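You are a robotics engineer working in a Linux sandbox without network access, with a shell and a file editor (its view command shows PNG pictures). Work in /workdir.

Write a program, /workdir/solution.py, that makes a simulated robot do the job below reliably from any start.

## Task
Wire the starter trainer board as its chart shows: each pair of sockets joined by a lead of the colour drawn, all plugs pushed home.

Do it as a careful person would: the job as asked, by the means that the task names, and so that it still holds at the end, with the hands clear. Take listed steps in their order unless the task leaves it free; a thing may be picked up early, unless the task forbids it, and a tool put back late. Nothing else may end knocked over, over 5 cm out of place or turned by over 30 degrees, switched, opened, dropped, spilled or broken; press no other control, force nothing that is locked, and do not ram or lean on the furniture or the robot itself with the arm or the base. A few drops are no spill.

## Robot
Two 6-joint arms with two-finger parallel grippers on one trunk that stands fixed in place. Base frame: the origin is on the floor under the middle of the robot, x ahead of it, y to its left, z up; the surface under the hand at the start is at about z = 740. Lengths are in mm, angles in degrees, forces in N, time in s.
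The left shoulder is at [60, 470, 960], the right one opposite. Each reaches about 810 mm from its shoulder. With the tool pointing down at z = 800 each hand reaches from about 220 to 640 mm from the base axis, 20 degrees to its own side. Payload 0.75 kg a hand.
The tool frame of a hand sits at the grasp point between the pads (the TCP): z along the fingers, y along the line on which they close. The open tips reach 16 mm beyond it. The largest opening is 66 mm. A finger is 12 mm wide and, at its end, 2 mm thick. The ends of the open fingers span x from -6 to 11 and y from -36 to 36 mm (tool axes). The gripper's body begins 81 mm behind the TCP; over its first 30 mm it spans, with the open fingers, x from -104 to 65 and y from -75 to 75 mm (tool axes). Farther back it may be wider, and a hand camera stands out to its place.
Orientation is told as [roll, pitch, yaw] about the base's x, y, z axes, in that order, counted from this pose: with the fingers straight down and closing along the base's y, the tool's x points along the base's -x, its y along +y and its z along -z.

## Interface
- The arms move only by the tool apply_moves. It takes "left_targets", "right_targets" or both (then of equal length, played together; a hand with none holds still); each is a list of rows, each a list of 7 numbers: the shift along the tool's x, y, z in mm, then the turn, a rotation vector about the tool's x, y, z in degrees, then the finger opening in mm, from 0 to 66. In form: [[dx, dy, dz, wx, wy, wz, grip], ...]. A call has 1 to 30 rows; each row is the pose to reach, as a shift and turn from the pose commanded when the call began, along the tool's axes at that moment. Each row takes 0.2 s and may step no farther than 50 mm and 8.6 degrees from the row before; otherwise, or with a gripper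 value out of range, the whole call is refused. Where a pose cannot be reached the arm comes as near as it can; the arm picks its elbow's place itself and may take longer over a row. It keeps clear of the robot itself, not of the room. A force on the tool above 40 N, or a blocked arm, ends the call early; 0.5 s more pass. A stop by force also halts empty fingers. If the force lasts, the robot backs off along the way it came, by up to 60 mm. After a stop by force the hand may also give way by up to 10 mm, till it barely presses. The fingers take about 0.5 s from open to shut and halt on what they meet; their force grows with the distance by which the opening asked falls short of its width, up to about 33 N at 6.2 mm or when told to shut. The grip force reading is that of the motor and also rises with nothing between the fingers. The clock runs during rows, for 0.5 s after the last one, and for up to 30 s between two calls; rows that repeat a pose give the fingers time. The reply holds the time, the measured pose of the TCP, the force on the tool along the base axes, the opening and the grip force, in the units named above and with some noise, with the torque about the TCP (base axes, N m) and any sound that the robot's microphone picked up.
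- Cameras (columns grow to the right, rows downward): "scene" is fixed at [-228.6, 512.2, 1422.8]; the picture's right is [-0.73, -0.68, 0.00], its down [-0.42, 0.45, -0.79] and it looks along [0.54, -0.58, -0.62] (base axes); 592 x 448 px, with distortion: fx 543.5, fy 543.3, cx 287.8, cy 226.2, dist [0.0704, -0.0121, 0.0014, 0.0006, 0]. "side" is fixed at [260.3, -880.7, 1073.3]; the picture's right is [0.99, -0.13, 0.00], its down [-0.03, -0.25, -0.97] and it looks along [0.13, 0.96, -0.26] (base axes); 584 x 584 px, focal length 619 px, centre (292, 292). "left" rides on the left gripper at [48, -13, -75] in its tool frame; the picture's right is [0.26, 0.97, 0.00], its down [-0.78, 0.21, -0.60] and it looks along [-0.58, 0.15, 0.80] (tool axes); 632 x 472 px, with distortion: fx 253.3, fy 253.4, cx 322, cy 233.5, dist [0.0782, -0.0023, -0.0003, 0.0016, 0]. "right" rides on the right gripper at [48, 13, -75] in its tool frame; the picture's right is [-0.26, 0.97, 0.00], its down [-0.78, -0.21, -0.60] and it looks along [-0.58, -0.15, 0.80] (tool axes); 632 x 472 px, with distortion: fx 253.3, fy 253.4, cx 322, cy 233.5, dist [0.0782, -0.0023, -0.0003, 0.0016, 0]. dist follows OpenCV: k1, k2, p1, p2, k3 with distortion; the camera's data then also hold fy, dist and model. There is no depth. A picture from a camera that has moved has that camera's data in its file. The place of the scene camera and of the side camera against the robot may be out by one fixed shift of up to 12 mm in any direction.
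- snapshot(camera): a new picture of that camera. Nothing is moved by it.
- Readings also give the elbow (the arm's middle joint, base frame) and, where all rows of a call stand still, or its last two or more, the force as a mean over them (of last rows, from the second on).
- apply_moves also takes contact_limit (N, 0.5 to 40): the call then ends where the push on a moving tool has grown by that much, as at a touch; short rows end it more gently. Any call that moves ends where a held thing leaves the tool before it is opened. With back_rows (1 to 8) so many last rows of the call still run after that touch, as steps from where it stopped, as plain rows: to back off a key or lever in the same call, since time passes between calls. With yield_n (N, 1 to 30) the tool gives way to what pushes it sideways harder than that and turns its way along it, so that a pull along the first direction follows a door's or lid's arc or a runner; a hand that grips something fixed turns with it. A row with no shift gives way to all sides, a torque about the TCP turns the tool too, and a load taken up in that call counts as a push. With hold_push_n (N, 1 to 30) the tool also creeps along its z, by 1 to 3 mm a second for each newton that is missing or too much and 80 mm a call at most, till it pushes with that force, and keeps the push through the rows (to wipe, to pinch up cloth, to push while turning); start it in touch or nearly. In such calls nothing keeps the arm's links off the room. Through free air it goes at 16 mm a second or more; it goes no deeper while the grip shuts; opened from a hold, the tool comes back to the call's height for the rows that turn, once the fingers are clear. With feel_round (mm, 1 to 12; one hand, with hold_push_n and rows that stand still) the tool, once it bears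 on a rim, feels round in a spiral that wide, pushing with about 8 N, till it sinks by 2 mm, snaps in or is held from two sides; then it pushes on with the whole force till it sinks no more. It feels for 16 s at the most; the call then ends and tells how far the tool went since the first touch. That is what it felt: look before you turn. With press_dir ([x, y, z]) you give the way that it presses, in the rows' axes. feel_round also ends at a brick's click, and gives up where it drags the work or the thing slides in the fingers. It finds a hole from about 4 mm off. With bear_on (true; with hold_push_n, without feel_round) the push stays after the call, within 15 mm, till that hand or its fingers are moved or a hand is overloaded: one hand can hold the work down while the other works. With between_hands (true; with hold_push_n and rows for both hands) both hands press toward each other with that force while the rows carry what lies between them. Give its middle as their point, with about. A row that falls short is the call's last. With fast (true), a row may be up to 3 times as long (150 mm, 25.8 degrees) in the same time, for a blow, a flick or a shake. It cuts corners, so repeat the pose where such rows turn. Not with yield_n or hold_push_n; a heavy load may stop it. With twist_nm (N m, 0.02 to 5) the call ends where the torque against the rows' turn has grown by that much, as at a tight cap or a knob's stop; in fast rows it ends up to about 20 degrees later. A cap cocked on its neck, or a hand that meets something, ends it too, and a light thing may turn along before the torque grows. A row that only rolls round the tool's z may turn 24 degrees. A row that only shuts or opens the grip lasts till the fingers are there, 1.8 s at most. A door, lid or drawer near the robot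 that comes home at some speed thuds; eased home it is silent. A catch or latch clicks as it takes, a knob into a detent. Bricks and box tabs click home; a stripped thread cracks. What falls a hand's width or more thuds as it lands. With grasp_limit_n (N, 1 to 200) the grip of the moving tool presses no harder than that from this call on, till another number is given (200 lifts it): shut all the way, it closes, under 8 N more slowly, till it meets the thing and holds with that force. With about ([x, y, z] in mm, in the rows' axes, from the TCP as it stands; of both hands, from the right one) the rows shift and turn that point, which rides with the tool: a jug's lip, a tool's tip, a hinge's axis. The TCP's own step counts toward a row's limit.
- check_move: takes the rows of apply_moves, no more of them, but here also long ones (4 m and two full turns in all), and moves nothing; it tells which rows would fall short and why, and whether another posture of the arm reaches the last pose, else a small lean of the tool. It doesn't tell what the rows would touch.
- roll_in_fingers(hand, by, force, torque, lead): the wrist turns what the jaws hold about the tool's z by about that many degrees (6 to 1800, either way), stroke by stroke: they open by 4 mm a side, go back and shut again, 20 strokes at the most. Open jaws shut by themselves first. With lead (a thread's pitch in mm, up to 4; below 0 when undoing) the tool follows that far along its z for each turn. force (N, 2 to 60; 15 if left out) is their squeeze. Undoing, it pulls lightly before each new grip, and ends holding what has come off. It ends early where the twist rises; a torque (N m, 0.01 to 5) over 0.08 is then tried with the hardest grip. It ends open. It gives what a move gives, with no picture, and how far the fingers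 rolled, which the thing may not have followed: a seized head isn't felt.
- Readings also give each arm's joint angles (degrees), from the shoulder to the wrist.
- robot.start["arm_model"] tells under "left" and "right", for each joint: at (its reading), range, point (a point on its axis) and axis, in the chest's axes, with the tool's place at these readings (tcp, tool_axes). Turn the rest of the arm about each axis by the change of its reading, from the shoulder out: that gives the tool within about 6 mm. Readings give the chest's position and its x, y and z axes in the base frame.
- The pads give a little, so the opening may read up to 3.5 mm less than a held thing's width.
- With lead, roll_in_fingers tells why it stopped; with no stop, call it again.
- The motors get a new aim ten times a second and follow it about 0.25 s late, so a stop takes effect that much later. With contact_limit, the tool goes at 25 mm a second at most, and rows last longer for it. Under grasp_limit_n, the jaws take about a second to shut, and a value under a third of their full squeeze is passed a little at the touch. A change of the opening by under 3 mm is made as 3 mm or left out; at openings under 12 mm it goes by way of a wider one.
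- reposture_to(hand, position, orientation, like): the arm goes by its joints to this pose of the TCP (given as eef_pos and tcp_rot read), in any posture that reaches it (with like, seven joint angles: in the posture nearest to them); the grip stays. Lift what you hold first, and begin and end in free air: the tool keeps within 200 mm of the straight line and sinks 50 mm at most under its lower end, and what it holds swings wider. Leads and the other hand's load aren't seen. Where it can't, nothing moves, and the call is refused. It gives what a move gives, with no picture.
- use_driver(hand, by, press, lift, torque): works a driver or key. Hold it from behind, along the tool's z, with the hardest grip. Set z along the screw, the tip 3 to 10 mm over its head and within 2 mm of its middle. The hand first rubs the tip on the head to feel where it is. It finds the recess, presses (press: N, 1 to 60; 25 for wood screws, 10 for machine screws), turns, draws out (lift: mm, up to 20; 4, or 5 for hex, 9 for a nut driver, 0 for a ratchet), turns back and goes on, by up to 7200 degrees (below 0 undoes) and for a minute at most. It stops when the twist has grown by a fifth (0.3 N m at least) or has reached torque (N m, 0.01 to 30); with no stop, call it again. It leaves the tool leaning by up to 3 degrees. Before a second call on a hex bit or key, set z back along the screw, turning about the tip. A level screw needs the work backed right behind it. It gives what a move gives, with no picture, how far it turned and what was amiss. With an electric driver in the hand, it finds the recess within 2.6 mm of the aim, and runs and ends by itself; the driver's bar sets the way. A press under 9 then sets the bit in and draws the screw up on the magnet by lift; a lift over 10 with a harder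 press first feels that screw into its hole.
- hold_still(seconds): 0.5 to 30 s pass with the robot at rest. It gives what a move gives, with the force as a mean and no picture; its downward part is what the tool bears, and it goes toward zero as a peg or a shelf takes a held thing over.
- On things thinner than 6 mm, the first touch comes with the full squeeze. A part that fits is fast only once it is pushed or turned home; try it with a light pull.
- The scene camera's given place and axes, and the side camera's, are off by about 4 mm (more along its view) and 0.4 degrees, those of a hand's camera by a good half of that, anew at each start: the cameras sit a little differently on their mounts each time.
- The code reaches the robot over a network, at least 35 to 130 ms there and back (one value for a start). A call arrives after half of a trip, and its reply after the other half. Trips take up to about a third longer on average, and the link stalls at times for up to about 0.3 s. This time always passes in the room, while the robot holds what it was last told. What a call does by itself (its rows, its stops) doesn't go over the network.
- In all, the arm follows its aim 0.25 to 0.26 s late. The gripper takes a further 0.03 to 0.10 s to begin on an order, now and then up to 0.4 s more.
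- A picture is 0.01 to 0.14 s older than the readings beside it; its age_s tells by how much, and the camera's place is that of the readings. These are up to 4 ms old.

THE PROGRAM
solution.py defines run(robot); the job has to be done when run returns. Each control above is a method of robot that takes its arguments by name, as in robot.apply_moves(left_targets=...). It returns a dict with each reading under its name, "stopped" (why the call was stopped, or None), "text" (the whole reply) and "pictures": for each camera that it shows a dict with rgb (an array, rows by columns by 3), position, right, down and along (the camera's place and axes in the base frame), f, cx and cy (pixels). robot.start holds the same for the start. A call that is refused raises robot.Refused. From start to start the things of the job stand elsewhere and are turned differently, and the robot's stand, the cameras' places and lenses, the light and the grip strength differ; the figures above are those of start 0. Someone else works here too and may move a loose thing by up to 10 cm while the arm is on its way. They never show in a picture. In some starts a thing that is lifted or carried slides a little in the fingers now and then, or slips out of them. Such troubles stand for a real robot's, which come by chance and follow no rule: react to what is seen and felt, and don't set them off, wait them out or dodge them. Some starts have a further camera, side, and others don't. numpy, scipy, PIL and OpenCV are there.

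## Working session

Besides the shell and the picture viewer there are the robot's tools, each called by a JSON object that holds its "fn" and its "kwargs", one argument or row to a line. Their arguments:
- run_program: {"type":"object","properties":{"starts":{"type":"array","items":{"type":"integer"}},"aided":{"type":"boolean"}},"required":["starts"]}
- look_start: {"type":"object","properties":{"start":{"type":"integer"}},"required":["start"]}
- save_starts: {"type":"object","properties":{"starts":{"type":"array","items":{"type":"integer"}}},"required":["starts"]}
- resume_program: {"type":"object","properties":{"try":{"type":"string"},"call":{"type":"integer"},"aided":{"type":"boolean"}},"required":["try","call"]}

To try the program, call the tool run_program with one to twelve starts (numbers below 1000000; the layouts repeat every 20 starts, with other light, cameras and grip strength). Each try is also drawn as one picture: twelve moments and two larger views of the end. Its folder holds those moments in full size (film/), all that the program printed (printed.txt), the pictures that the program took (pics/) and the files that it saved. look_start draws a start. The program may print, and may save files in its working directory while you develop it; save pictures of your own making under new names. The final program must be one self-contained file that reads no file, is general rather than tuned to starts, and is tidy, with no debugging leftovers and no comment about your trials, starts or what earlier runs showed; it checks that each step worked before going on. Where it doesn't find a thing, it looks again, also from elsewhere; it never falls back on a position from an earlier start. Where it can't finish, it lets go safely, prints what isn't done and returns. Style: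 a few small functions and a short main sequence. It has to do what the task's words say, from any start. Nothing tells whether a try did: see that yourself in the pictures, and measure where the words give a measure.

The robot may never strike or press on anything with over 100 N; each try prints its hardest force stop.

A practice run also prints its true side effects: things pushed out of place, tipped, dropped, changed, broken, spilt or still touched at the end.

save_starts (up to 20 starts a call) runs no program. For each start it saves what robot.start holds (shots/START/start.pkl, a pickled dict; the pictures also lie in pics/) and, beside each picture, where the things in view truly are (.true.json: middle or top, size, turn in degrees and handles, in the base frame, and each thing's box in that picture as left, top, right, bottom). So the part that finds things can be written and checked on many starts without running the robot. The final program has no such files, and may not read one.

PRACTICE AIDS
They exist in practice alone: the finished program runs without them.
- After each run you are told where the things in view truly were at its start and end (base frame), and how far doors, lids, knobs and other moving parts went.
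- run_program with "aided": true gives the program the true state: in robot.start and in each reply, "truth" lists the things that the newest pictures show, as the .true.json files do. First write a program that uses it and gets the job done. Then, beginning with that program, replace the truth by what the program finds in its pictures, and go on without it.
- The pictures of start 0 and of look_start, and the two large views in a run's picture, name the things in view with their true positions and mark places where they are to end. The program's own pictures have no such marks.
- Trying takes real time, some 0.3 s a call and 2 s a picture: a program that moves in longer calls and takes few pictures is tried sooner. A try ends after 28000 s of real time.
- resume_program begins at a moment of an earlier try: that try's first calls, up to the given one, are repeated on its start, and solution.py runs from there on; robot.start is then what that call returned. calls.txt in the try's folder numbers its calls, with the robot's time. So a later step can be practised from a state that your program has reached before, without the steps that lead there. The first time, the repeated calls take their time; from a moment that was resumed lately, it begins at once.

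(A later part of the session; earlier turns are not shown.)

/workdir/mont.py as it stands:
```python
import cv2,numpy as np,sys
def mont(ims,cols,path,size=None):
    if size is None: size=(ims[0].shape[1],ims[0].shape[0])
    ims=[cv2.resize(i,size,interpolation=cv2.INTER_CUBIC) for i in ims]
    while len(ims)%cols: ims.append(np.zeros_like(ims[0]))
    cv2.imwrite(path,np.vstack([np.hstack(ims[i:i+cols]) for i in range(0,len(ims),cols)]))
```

View /workdir/v/sc12.png

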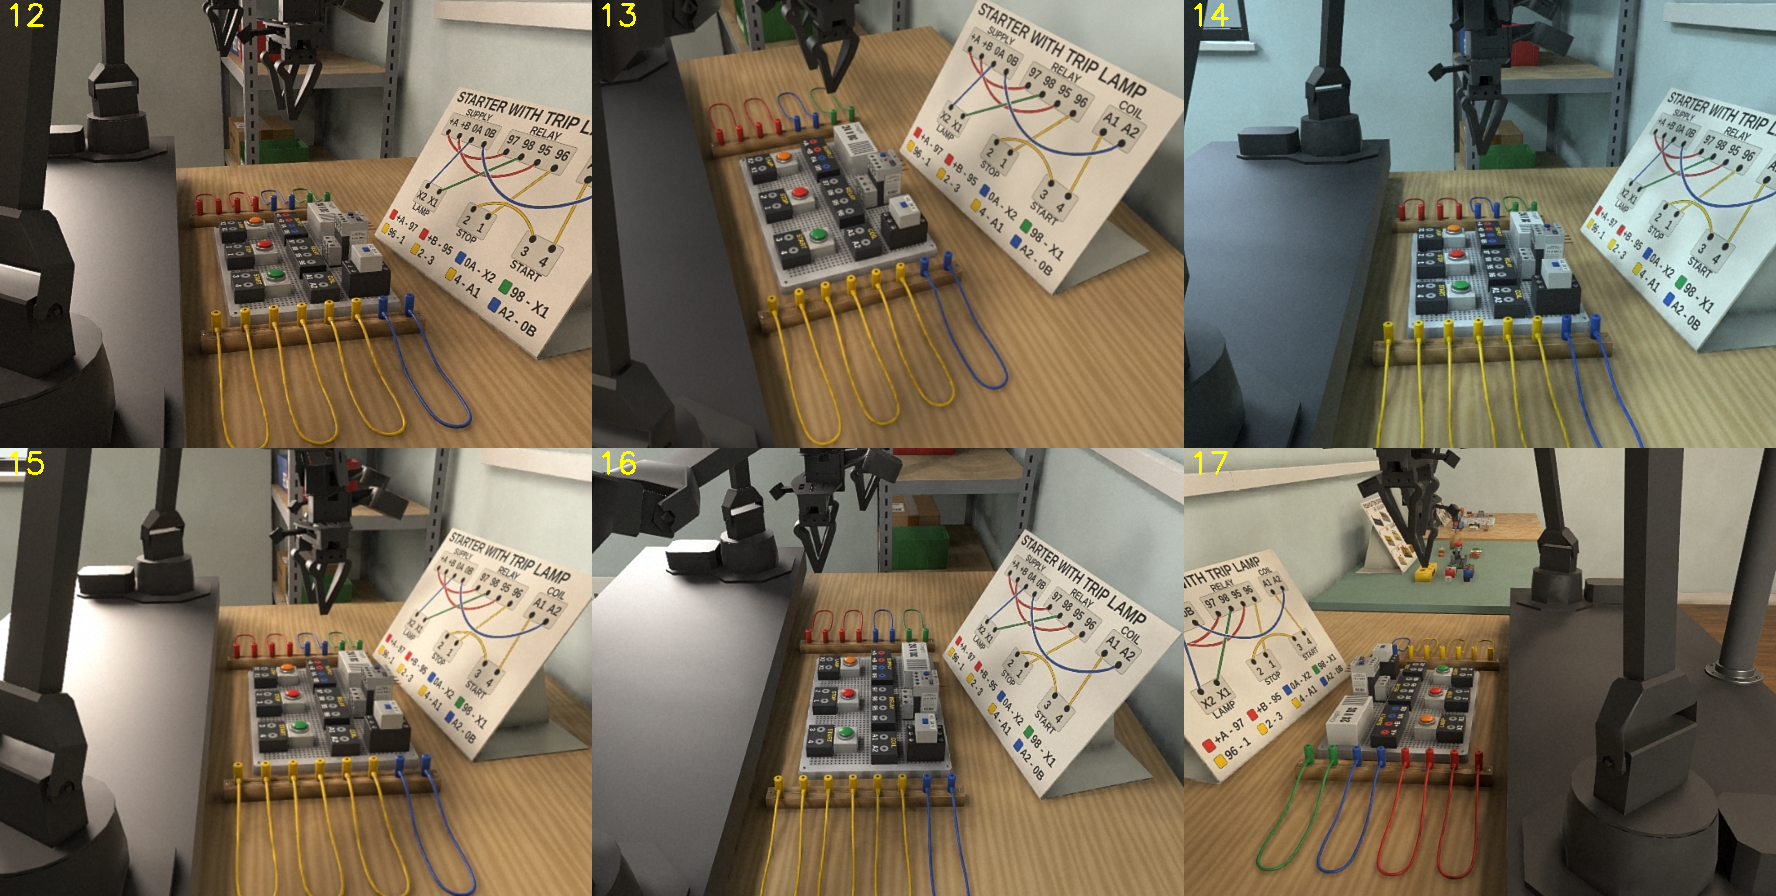

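```bash
cd /workdir; python3 -c "
from mont import *
ims=[cv2.imread(f'shots/{s}/pics/000_{c}.png') for s,c in [(0,'right'),(3,'left'),(1,'right'),(12,'left')]]
mont(ims,2,'v/a.png',(948,708))
i=cv2.imread('shots/0/pics/000_side.png')[150:540,140:584]
cv2.imwrite('v/b.png',cv2.resize(i,None,fx=3,fy=3,interpolation=cv2.INTER_CUBIC))
"; cat shots/0/pics/000_right.true.json | python3 -c "
import json,sys
for t in json.load(sys.stdin)['things']: print(t)"
```

```text
{'name': 'red patch lead', 'centre': [237.0, 323.0, 750.0], 'corners': [[255.0, 232.0, 771.0], [253.0, 404.0, 742.0], [222.0, 404.0, 742.0], [219.0, 232.0, 771.0]], 'top_z': 771.0}
{'name': 'red banana plug', 'centre': [219.0, 220.0, 769.0], 'size': [12.0, 12.0, 46.0], 'yaw': 180.0, 'tilt': 0, 'foot_top_z': [746.0, 792.0]}
{'name': 'red banana plug', 'centre': [255.0, 220.0, 769.0], 'size': [12.0, 12.0, 46.0], 'yaw': 180.0, 'tilt': 0, 'foot_top_z': [746.0, 792.0]}
{'name': 'red patch lead', 'centre': [309.0, 323.0, 750.0], 'corners': [[327.0, 232.0, 771.0], [325.0, 404.0, 742.0], [294.0, 404.0, 742.0], [291.0, 232.0, 771.0]], 'top_z': 771.0}
{'name': 'red banana plug', 'centre': [291.0, 220.0, 769.0], 'size': [12.0, 12.0, 46.0], 'yaw': 180.0, 'tilt': 0, 'foot_top_z': [746.0, 792.0]}
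{'name': 'red banana plug', 'centre': [327.0, 220.0, 769.0], 'size': [12.0, 12.0, 46.0], 'yaw': 180.0, 'tilt': 0, 'foot_top_z': [746.0, 792.0]}
{'name': 'blue patch lead', 'centre': [381.0, 323.0, 750.0], 'corners': [[399.0, 232.0, 771.0], [397.0, 404.0, 742.0], [366.0, 404.0, 742.0], [363.0, 232.0, 771.0]], 'top_z': 771.0}
{'name': 'blue banana plug', 'centre': [363.0, 220.0, 769.0], 'size': [12.0, 12.0, 46.0], 'yaw': 180.0, 'tilt': 0, 'foot_top_z': [746.0, 792.0]}
{'name': 'blue banana plug', 'centre': [399.0, 220.0, 769.0], 'size': [12.0, 12.0, 46.0], 'yaw': 180.0, 'tilt': 0, 'foot_top_z': [746.0, 792.0]}
{'name': 'green patch lead', 'centre': [453.0, 323.0, 750.0], 'corners': [[471.0, 232.0, 771.0], [469.0, 404.0, 742.0], [438.0, 404.0, 742.0], [435.0, 232.0, 771.0]], 'top_z': 771.0}
{'name': 'green banana plug', 'centre': [435.0, 220.0, 769.0], 'size': [12.0, 12.0, 46.0], 'yaw': 180.0, 'tilt': 0, 'foot_top_z': [746.0, 792.0]}
{'name': 'green banana plug', 'centre': [471.0, 220.0, 769.0], 'size': [12.0, 12.0, 46.0], 'yaw': 180.0, 'tilt': 0, 'foot_top_z': [746.0, 792.0]}
{'name': 'yellow patch lead', 'centre': [237.0, -323.0, 750.0], 'corners': [[252.0, -404.0, 742.0], [255.0, -232.0, 771.0], [219.0, -232.0, 771.0], [221.0, -404.0, 742.0]], 'top_z': 771.0, 'box': [18, 3, 182, 126]}
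{'name': 'yellow banana plug', 'centre': [219.0, -220.0, 769.0], 'size': [12.0, 12.0, 46.0], 'yaw': 0.0, 'tilt': 0, 'foot_top_z': [746.0, 792.0], 'box': [139, -7, 175, 21]}
{'name': 'yellow banana plug', 'centre': [255.0, -220.0, 769.0], 'size': [12.0, 12.0, 46.0], 'yaw': 0.0, 'tilt': 0, 'foot_top_z': [746.0, 792.0], 'box': [175, 51, 202, 71]}
{'name': 'yellow patch lead', 'centre': [309.0, -323.0, 750.0], 'corners': [[324.0, -404.0, 742.0], [327.0, -232.0, 771.0], [291.0, -232.0, 771.0], [293.0, -404.0, 742.0]], 'top_z': 771.0, 'box': [89, 102, 225, 181]}
```

View /workdir/v/a.png

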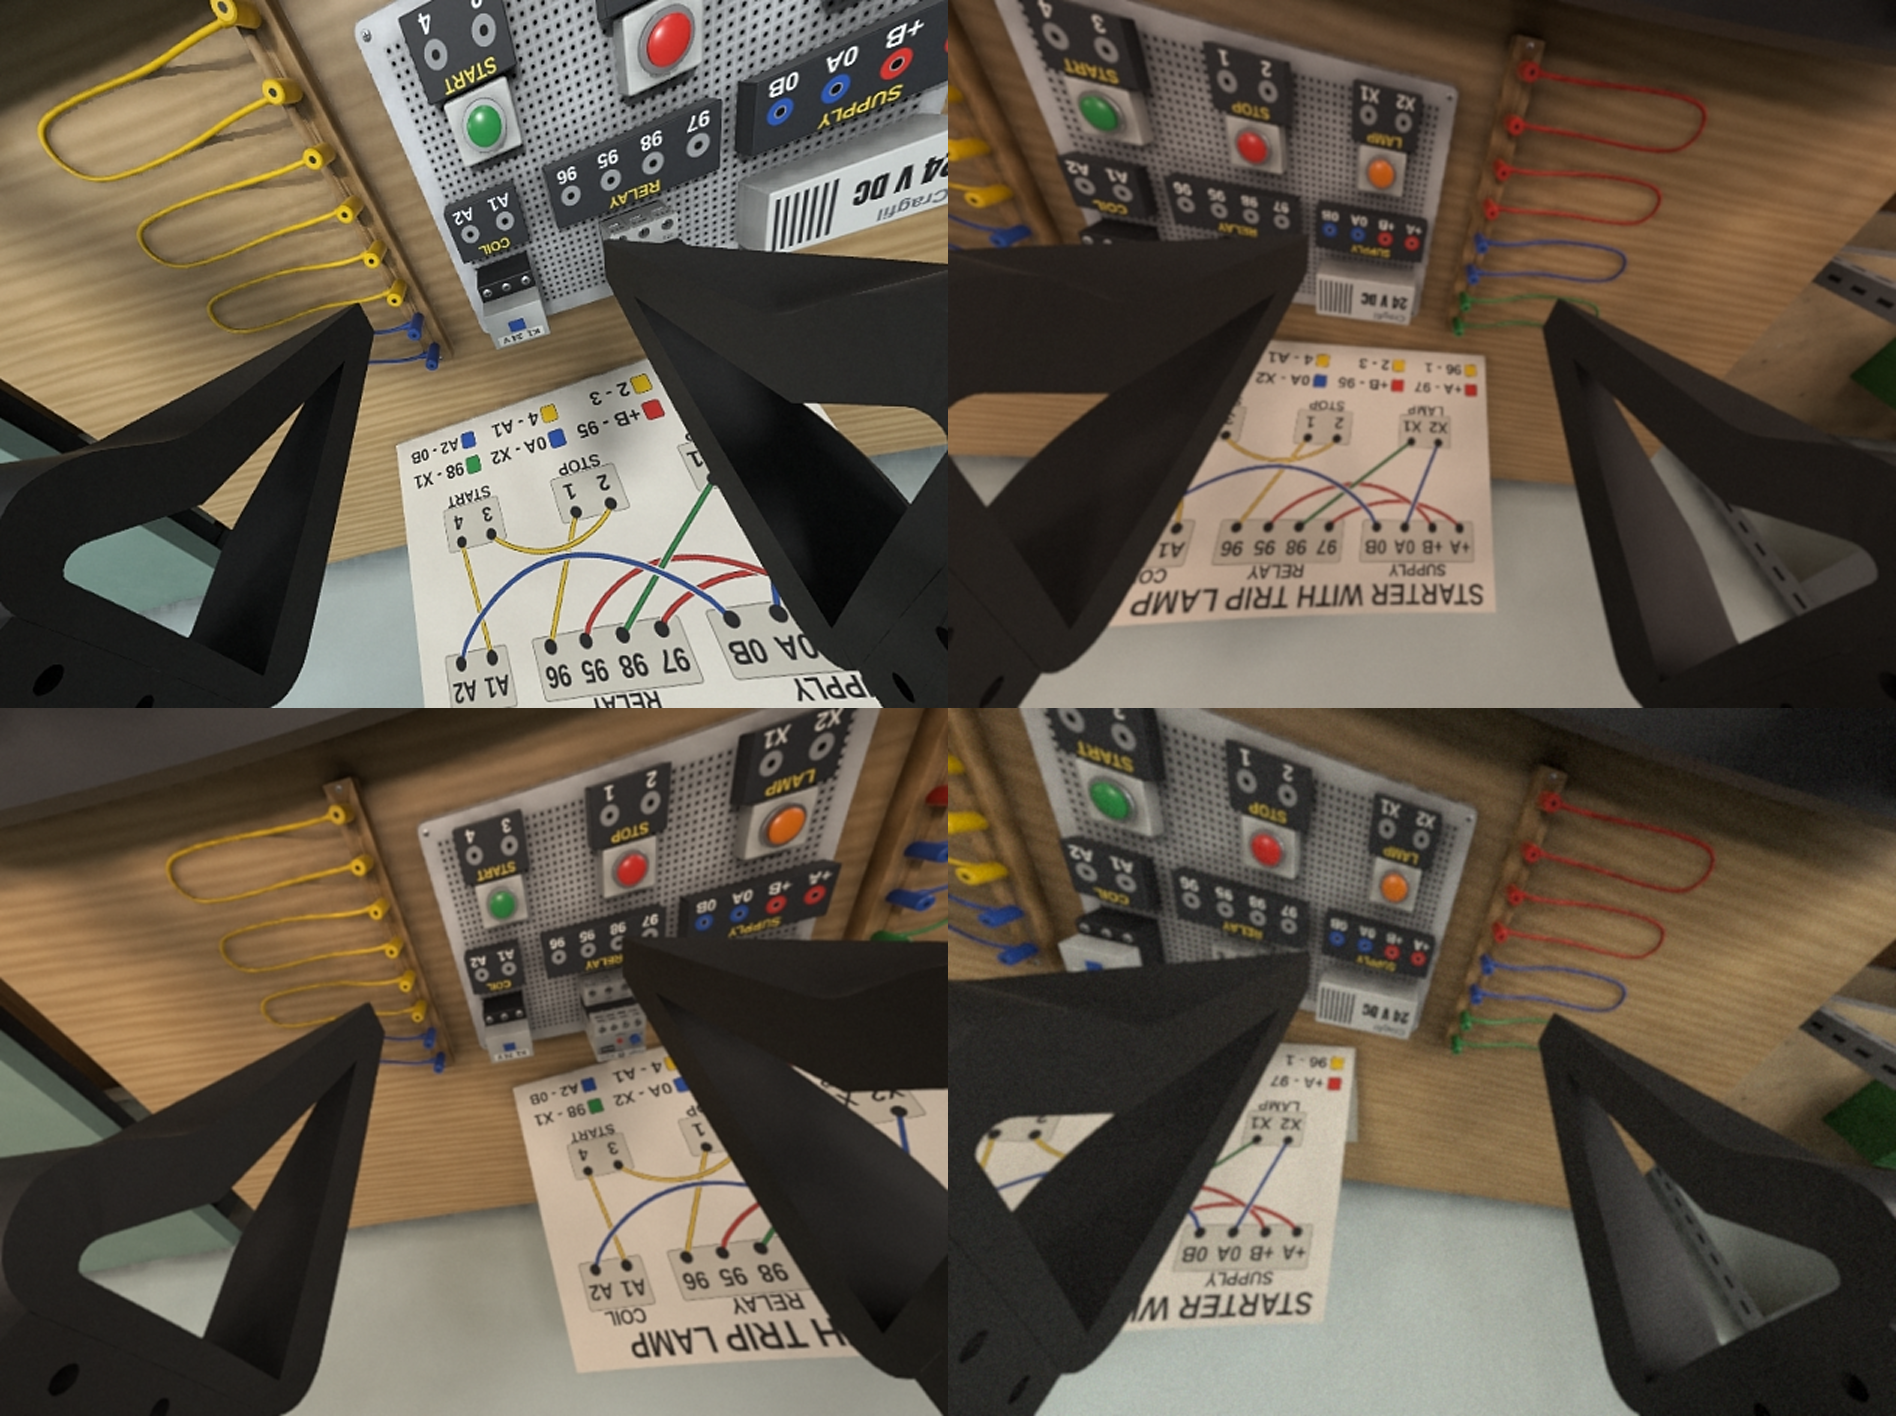

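View /workdir/v/b.png

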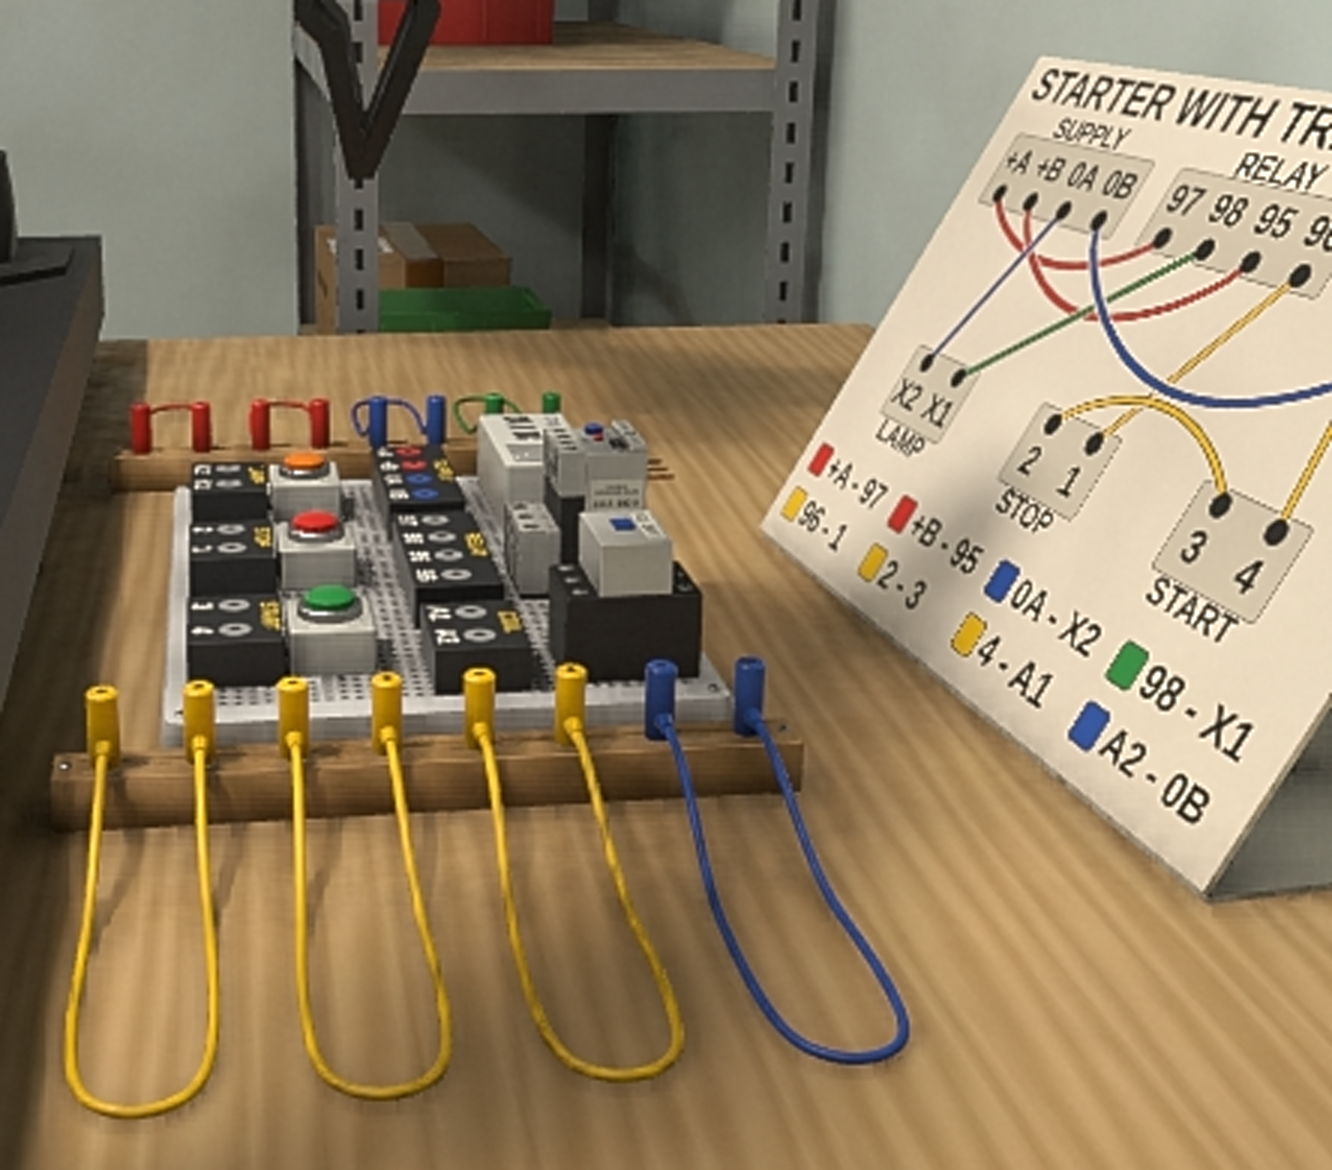

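```bash
cd /workdir; python3 -c "
from mont import *
ims=[]
for s in range(20):
    i=cv2.imread(f'shots/{s}/pics/000_side.png'); i=i[100:540]; cv2.putText(i,str(s),(5,25),0,1,(0,255,255),2); ims.append(i)
mont(ims,5,'v/a.png',(400,300))
"
cat > solution.py <<'E'
import numpy as np, time, pickle
from scipy.spatial.transform import Rotation as Rot
R0=np.diag([-1.,1,-1])
def pose(r,h):
    return np.array(r[h+'_eef_pos']), Rot.from_euler('xyz',r[h+'_tcp_rot'],degrees=True).as_matrix()@R0
def run(robot):
    log=[]
    r=robot.start
    print([k for k in dir(robot) if not k.startswith('_')])
    cmd={h:pose(r,h) for h in('left','right')}
    def go(h,p,rpy,grip=66,hold=2):
        P,R=cmd[h]
        Rn=Rot.from_euler('xyz',rpy,degrees=True).as_matrix()@R0
        d=R.T@(np.array(p)-P); w=Rot.from_matrix(R.T@Rn).as_rotvec(degrees=True)
        n=int(max(1,np.ceil(np.linalg.norm(d)/30),np.ceil(np.linalg.norm(w)/8)))
        rows=[list(d*k/n)+list(w*k/n)+[grip] for k in range(1,n+1)]
        rows+=[rows[-1]]*hold
        t=time.time()
        r=robot.apply_moves(**{h+'_targets':rows})
        cmd[h]=(np.array(p,float),Rn)
        print(h,p,rpy,'->',r[h+'_eef_pos'],r[h+'_tcp_rot'],r[h+'_force'],r['stopped'],r['time_s'],list(r['pictures']),'wall',round(time.time()-t,2))
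        return r
    def snap(c):
        t=time.time()
        r=robot.snapshot(camera=c)
        log.append((c,dict(r)))
        print('snap',list(r.keys()),round(time.time()-t,2))
        return r
    r=go('left',[330,330,1000],[0,0,0]); print(r['text'])
    for p,rpy in [([330,0,950],[0,0,0]),([330,0,900],[0,20,0]),([350,-60,880],[0,0,90]),([350,60,880],[0,0,-90+180]),([350,0,930],[0,0,170])]:
        go('right',p,rpy,24); r=snap('right')
    print(r['text'])
    snap('side')
    pickle.dump(log,open('log.pkl','wb'))
E
```

```text
(no output)
```

View /workdir/v/a.png

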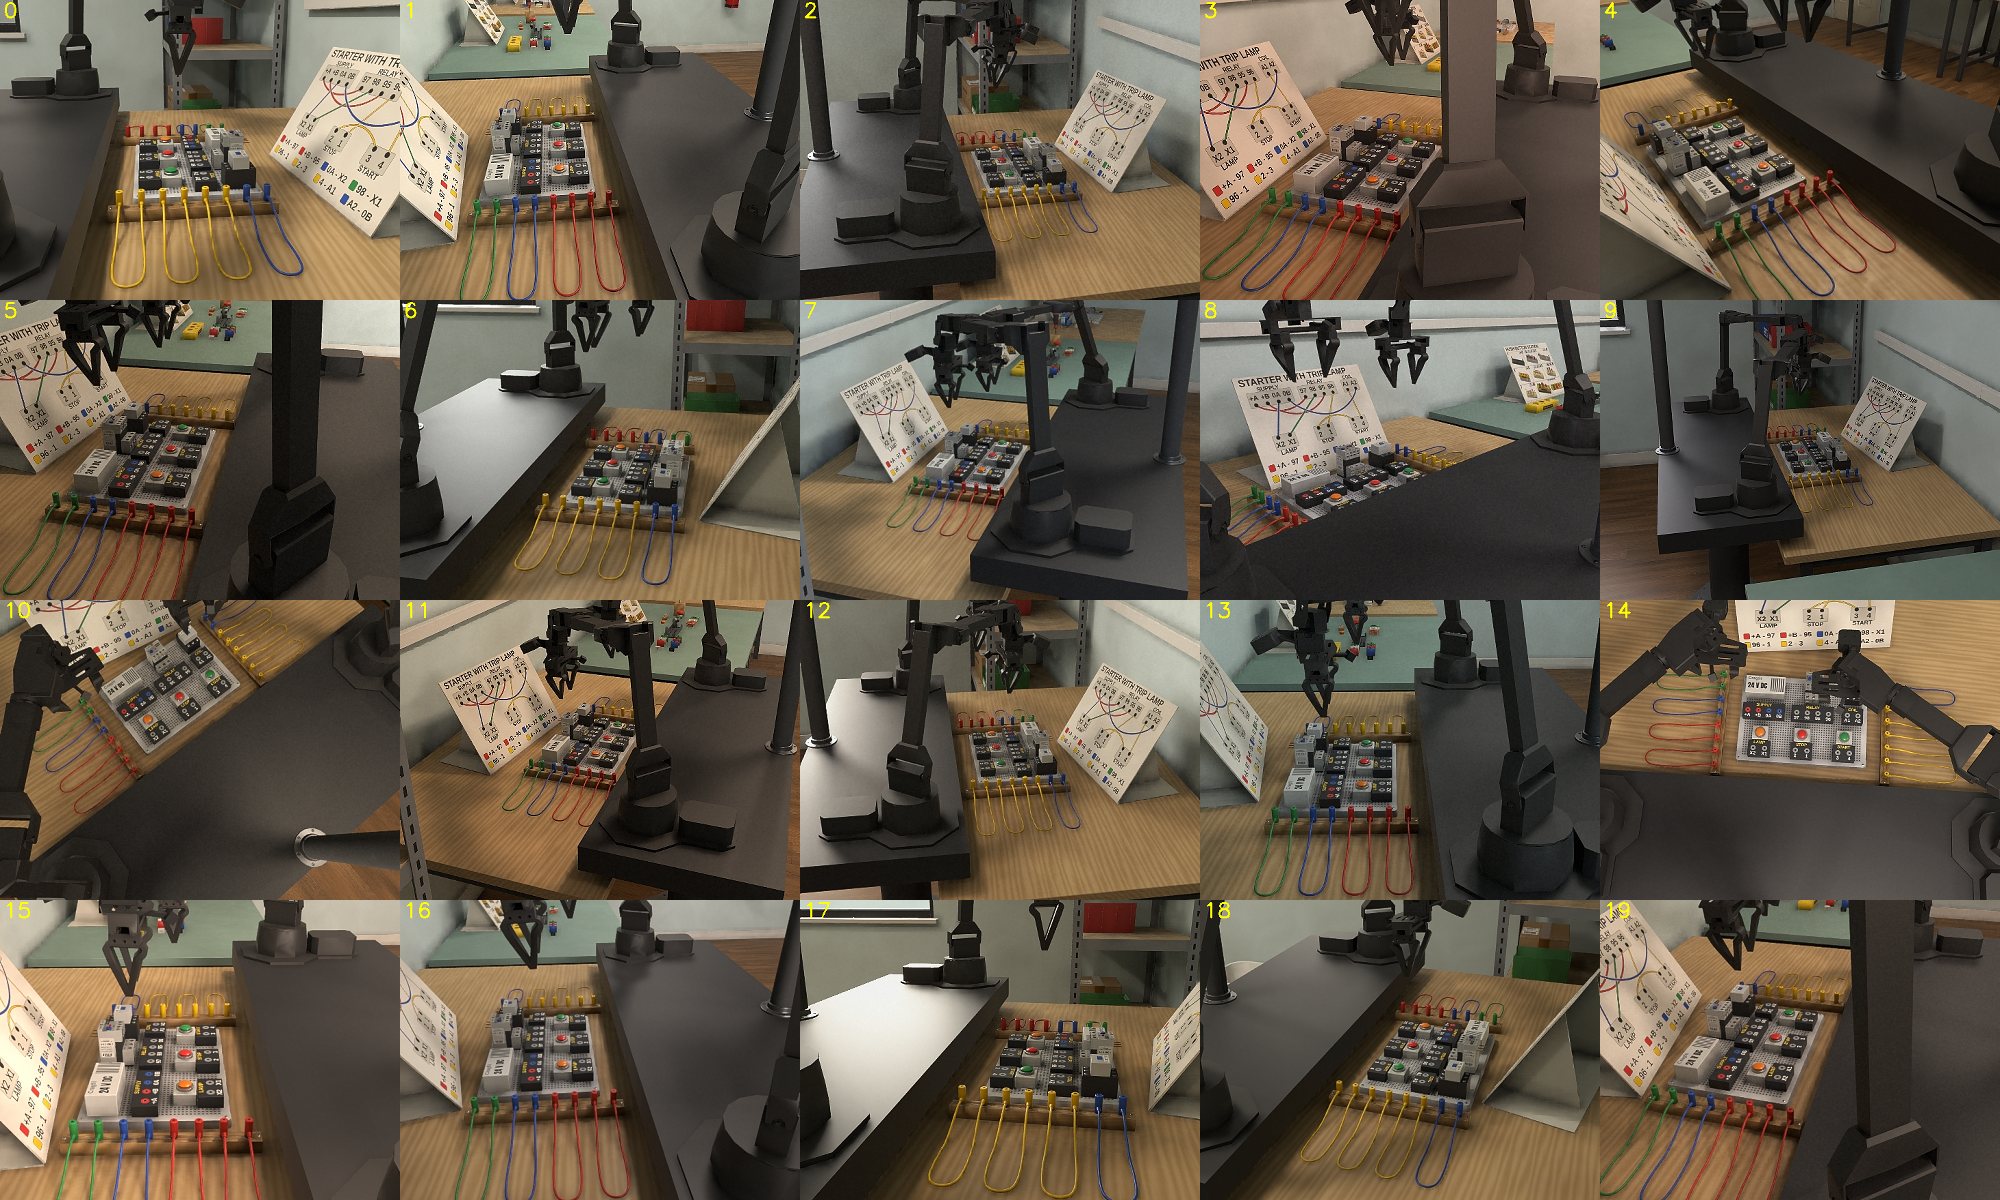

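{"fn": "run_program", "kwargs": {
  "starts": [0],
  "aided": true
}}

```text
start 0: the program ran to its end; ended at 14 s after 12 calls; force stops 0; side effects: none; picture: runs/002_start0/film.png
truly, at the start (base frame, mm): red patch lead middle [237.0, 323.0, 750.0]; red banana plug middle [219.0, 220.0, 769.0], turned 180.0 degrees; red banana plug middle [255.0, 220.0, 769.0], turned 180.0 degrees; red patch lead middle [309.0, 323.0, 750.0]; red banana plug middle [291.0, 220.0, 769.0], turned 180.0 degrees; red banana plug middle [327.0, 220.0, 769.0], turned 180.0 degrees; blue patch lead middle [381.0, 323.0, 750.0]; blue banana plug middle [363.0, 220.0, 769.0], turned 180.0 degrees; blue banana plug middle [399.0, 220.0, 769.0], turned 180.0 degrees; green patch lead middle [453.0, 323.0, 750.0]; green banana plug middle [435.0, 220.0, 769.0], turned 180.0 degrees; green banana plug middle [471.0, 220.0, 769.0], turned 180.0 degrees; yellow patch lead middle [237.0, -323.0, 750.0]; yellow banana plug middle [219.0, -220.0, 769.0], turned 0.0 degrees; yellow banana plug middle [255.0, -220.0, 769.0], turned 0.0 degrees; yellow patch lead middle [309.0, -323.0, 750.0]
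truly, at the end (base frame, mm): red patch lead middle [237.0, 323.0, 750.0]; red banana plug middle [219.0, 220.0, 769.0], turned 180.0 degrees; red banana plug middle [255.0, 220.0, 769.0], turned 180.0 degrees; red patch lead middle [309.0, 323.0, 750.0]; red banana plug middle [291.0, 220.0, 769.0], turned 180.0 degrees; red banana plug middle [327.0, 220.0, 769.0], turned 180.0 degrees; blue patch lead middle [381.0, 323.0, 750.0]; blue banana plug middle [363.0, 220.0, 769.0], turned 180.0 degrees; blue banana plug middle [399.0, 220.0, 769.0], turned 180.0 degrees; green patch lead middle [453.0, 323.0, 750.0]; green banana plug middle [435.0, 220.0, 769.0], turned 180.0 degrees; green banana plug middle [471.0, 220.0, 769.0], turned 180.0 degrees; yellow patch lead middle [237.0, -323.0, 750.0]; yellow banana plug middle [219.0, -220.0, 769.0], turned 0.0 degrees; yellow banana plug middle [255.0, -220.0, 769.0], turned 0.0 degrees; yellow patch lead middle [309.0, -323.0, 750.0]
['Refused', 'start']
left [330, 330, 1000] [0, 0, 0] -> [331.7, 330.8, 996.1] [0.2, 0.6, 0.1] [9.2, -5.7, 2.9] None 2.0 [] wall 0.91
time_s: 2.0
left_eef_pos: [331.7, 330.8, 996.1]
left_tcp_rot: [0.2, 0.6, 0.1]
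left_force: [9.2, -5.7, 2.9]
left_mean force: [8.61, -4.78, 1.98]
left_wrist_torque: [0.17, 0.22, 0.01]
left_width: 66.0
left_gripper_force: 0.0
left_joint angles: [27.1, -8.3, 0.0, 111.7, 0.1, 77.2, 27.2]
left_elbow: [74.0, 462.9, 1265.0]
right_eef_pos: [332.4, -123.0, 991.0]
right_tcp_rot: [-0.6, 0.3, 0.1]
right_force: [-2.0, -3.3, -1.9]
right_mean force: [-3.29, -4.05, -2.57]
right_wrist_torque: [0.26, -0.11, -0.01]
right_width: 66.0
right_gripper_force: 0.1
right_joint angles: [51.9, 17.2, 0.0, 80.1, -0.1, 83.3, 51.8]
right_elbow: [149.9, -355.0, 1229.2]
left joints allow a turn about the tool's z of: [200.0, -140.0]
chest position: [-0.1, 0.1, 960.0]
chest axes: [[1.0, 0.0, 0.0], [0.0, 1.0, 0.0], [0.0, 0.0, 1.0]]
right [330, 0, 950] [0, 0, 0] -> [329.1, -0.5, 954.8] [0.2, -0.4, 0.0] [-9.0, -17.2, -4.6] None 3.9 [] wall 0.9
snap ['stopped', 'text', 'taken', 'truth', 'pictures'] 0.61
right [330, 0, 900] [0, 20, 0] -> [330.3, 1.1, 904.9] [-0.1, 19.5, -0.3] [-12.7, -18.4, -1.5] None 5.5 [] wall 0.74
snap ['stopped', 'text', 'taken', 'truth', 'pictures'] 0.67
right [350, -60, 880] [0, 0, 90] -> [348.7, -60.7, 867.2] [0.9, 1.6, 89.8] [9.4, 13.0, -0.8] None 8.9 [] wall 1.58
snap ['stopped', 'text', 'taken', 'truth', 'pictures'] 0.55
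right [350, 60, 880] [0, 0, 90] -> [351.4, 48.7, 885.5] [-0.6, -0.6, 90.1] [-2.8, -7.4, 0.9] None 10.5 [] wall 0.75
snap ['stopped', 'text', 'taken', 'truth', 'pictures'] 0.53
right [350, 0, 930] [0, 0, 170] -> [348.0, -11.1, 914.3] [1.7, -0.5, 169.9] [11.3, 18.8, 1.1] None 13.7 [] wall 1.53
snap ['stopped', 'text', 'taken', 'truth', 'pictures'] 0.59
taken
snap ['stopped', 'text', 'taken', 'truth', 'pictures'] 0.48
```

```bash
cd /workdir; ls -R runs/002_start0 | head -60; cat runs/002_start0/calls.txt | cut -c1-200; python3 -c "
from mont import *
import pickle
L=pickle.load(open('runs/002_start0/log.pkl','rb'))
ims=[r['pictures'][c]['rgb'][:,:,::-1] for c,r in L[:5]]
print(L[0][1]['text'],L[0][1]['taken'])
mont(ims[1:],2,'v/a.png',(948,708))
"
```

```text
runs/002_start0:
calls.txt
film
film.png
log.pkl
pics
printed.txt
solution.py

runs/002_start0/film:
00_0s.png
01_0s.png
02_6s.png
03_6s.png
04_6s.png
05_6s.png
06_11s.png
07_11s.png
08_11s.png
09_11s.png
10_14s.png
11_14s.png

runs/002_start0/pics:
000_left.json
000_left.png
000_right.json
000_right.png
000_scene.json
000_scene.png
000_side.json
000_side.png
003_right.json
003_right.png
006_right.json
006_right.png
008_right.json
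008_right.png
010_right.json
010_right.png
013_right.json
013_right.png
014_side.json
014_side.png
1 2.0 s apply_moves
2 3.9 s apply_moves
3 4.0 s snapshot
4 5.5 s apply_moves
5 5.6 s snapshot
6 8.9 s apply_moves
7 9.0 s snapshot
8 10.5 s apply_moves
9 10.6 s snapshot
10 13.7 s apply_moves
11 13.8 s snapshot
12 13.8 s snapshot
taken 
```

View /workdir/v/a.png

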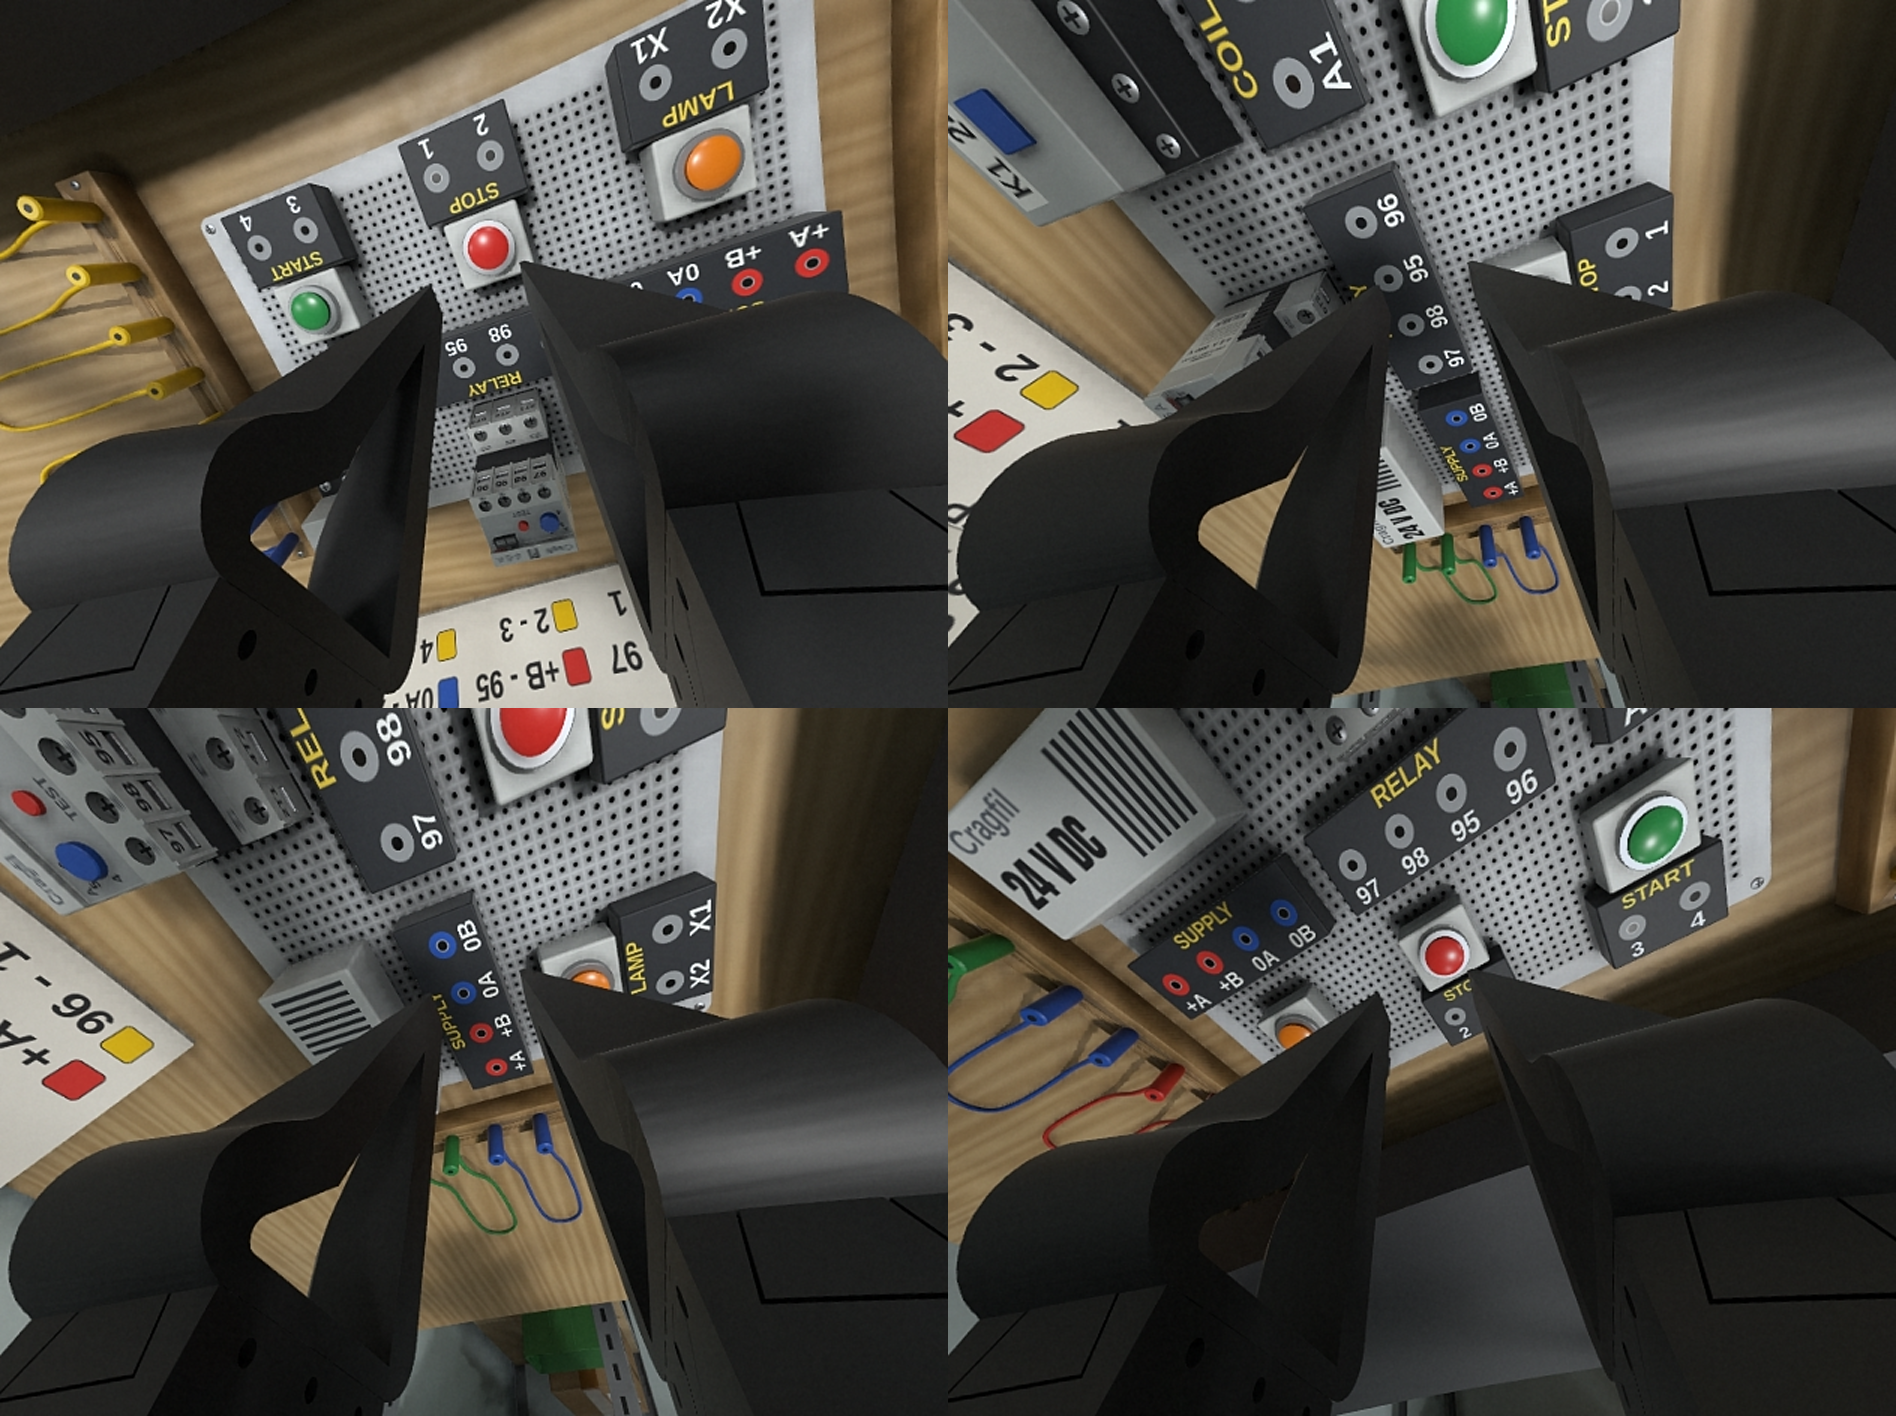

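View /workdir/runs/002_start0/film.png

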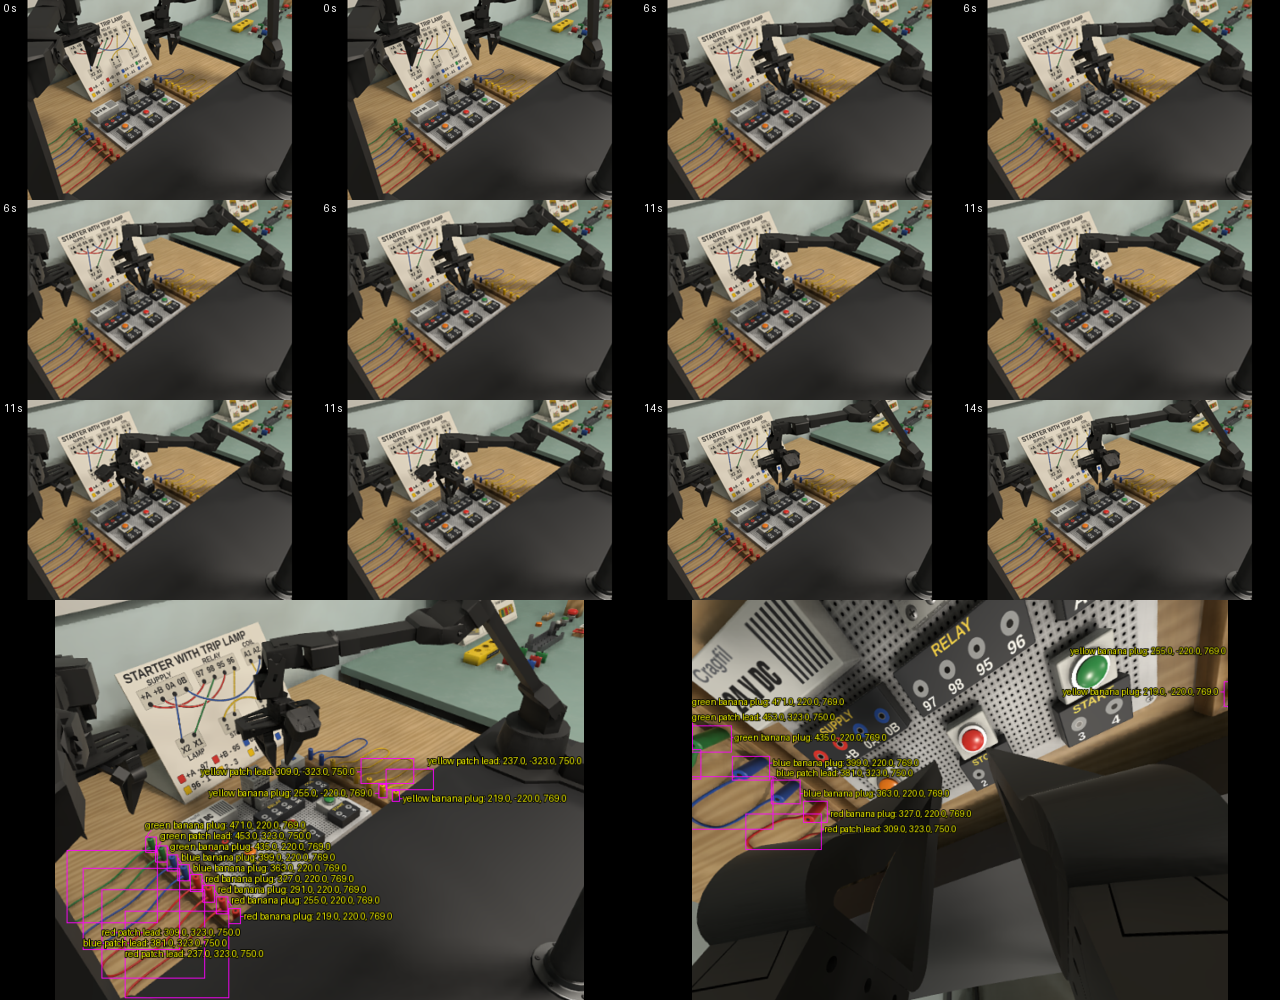

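```bash
cd /workdir; cat > cam.py <<'E'
import numpy as np, cv2, pickle, json
from scipy.spatial.transform import Rotation as Rot
class Cam:
    def __init__(s,p):
        s.rgb=p['rgb']; s.pos=np.array(p['position'],float)
        U,_,V=np.linalg.svd(np.array([p['right'],p['down'],p['along']],float).T); s.R=U@V
        s.K=np.array([[p['f'],0,p['cx']],[0,p.get('fy',p['f']),p['cy']],[0,0,1.]])
        s.d=np.array(p.get('dist',[0]*5),float)
    def proj(s,P):
        P=np.asarray(P,float); q=(P-s.pos)@s.R
        x=q[...,0]/q[...,2]; y=q[...,1]/q[...,2]; r=x*x+y*y
        k1,k2,p1,p2,k3=s.d; g=1+r*(k1+r*(k2+r*k3))
        return np.stack([s.K[0,0]*(x*g+2*p1*x*y+p2*(r+2*x*x))+s.K[0,2], s.K[1,1]*(y*g+p1*(r+2*y*y)+2*p2*x*y)+s.K[1,2]],-1)
    def ray(s,uv):
        n=cv2.undistortPoints(np.array(uv,float).reshape(-1,1,2),s.K,s.d).reshape(-1,2)
        return np.c_[n,np.ones(len(n))]@s.R.T
    def onz(s,uv,z):
        r=s.ray(uv); return s.pos+r*((z-s.pos[2])/r[:,2])[:,None]
    def top(s,z,x0,x1,y0,y1,k=2):
        X,Y=np.meshgrid(np.arange(x1,x0,-1/k),np.arange(y1,y0,-1/k),indexing='ij')
        uv=s.proj(np.stack([X,Y,np.full_like(X,z)],-1)).astype(np.float32)
        return cv2.remap(s.rgb,uv[...,0],uv[...,1],cv2.INTER_CUBIC)
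E
python3 -c "
from cam import *
from mont import *
ims=[]
for s in [0,1,2,3,5,9,13,14,15]:
    st=pickle.load(open(f'shots/{s}/start.pkl','rb'))
    c=Cam(st['pictures']['scene' if s!=14 else 'side'])
    i=c.top(772,190,520,-250,250,1.3)[:,:,::-1].copy()
    for x in range(200,520,50): cv2.line(i,(0,int((520-x)*1.3)),(20,int((520-x)*1.3)),(0,255,255)); cv2.putText(i,str(x),(22,int((520-x)*1.3)),0,.4,(0,255,255))
    cv2.line(i,(325,0),(325,500),(0,255,255))
    ims.append(i)
mont(ims,3,'v/a.png')
"
```

```text
(no output)
```

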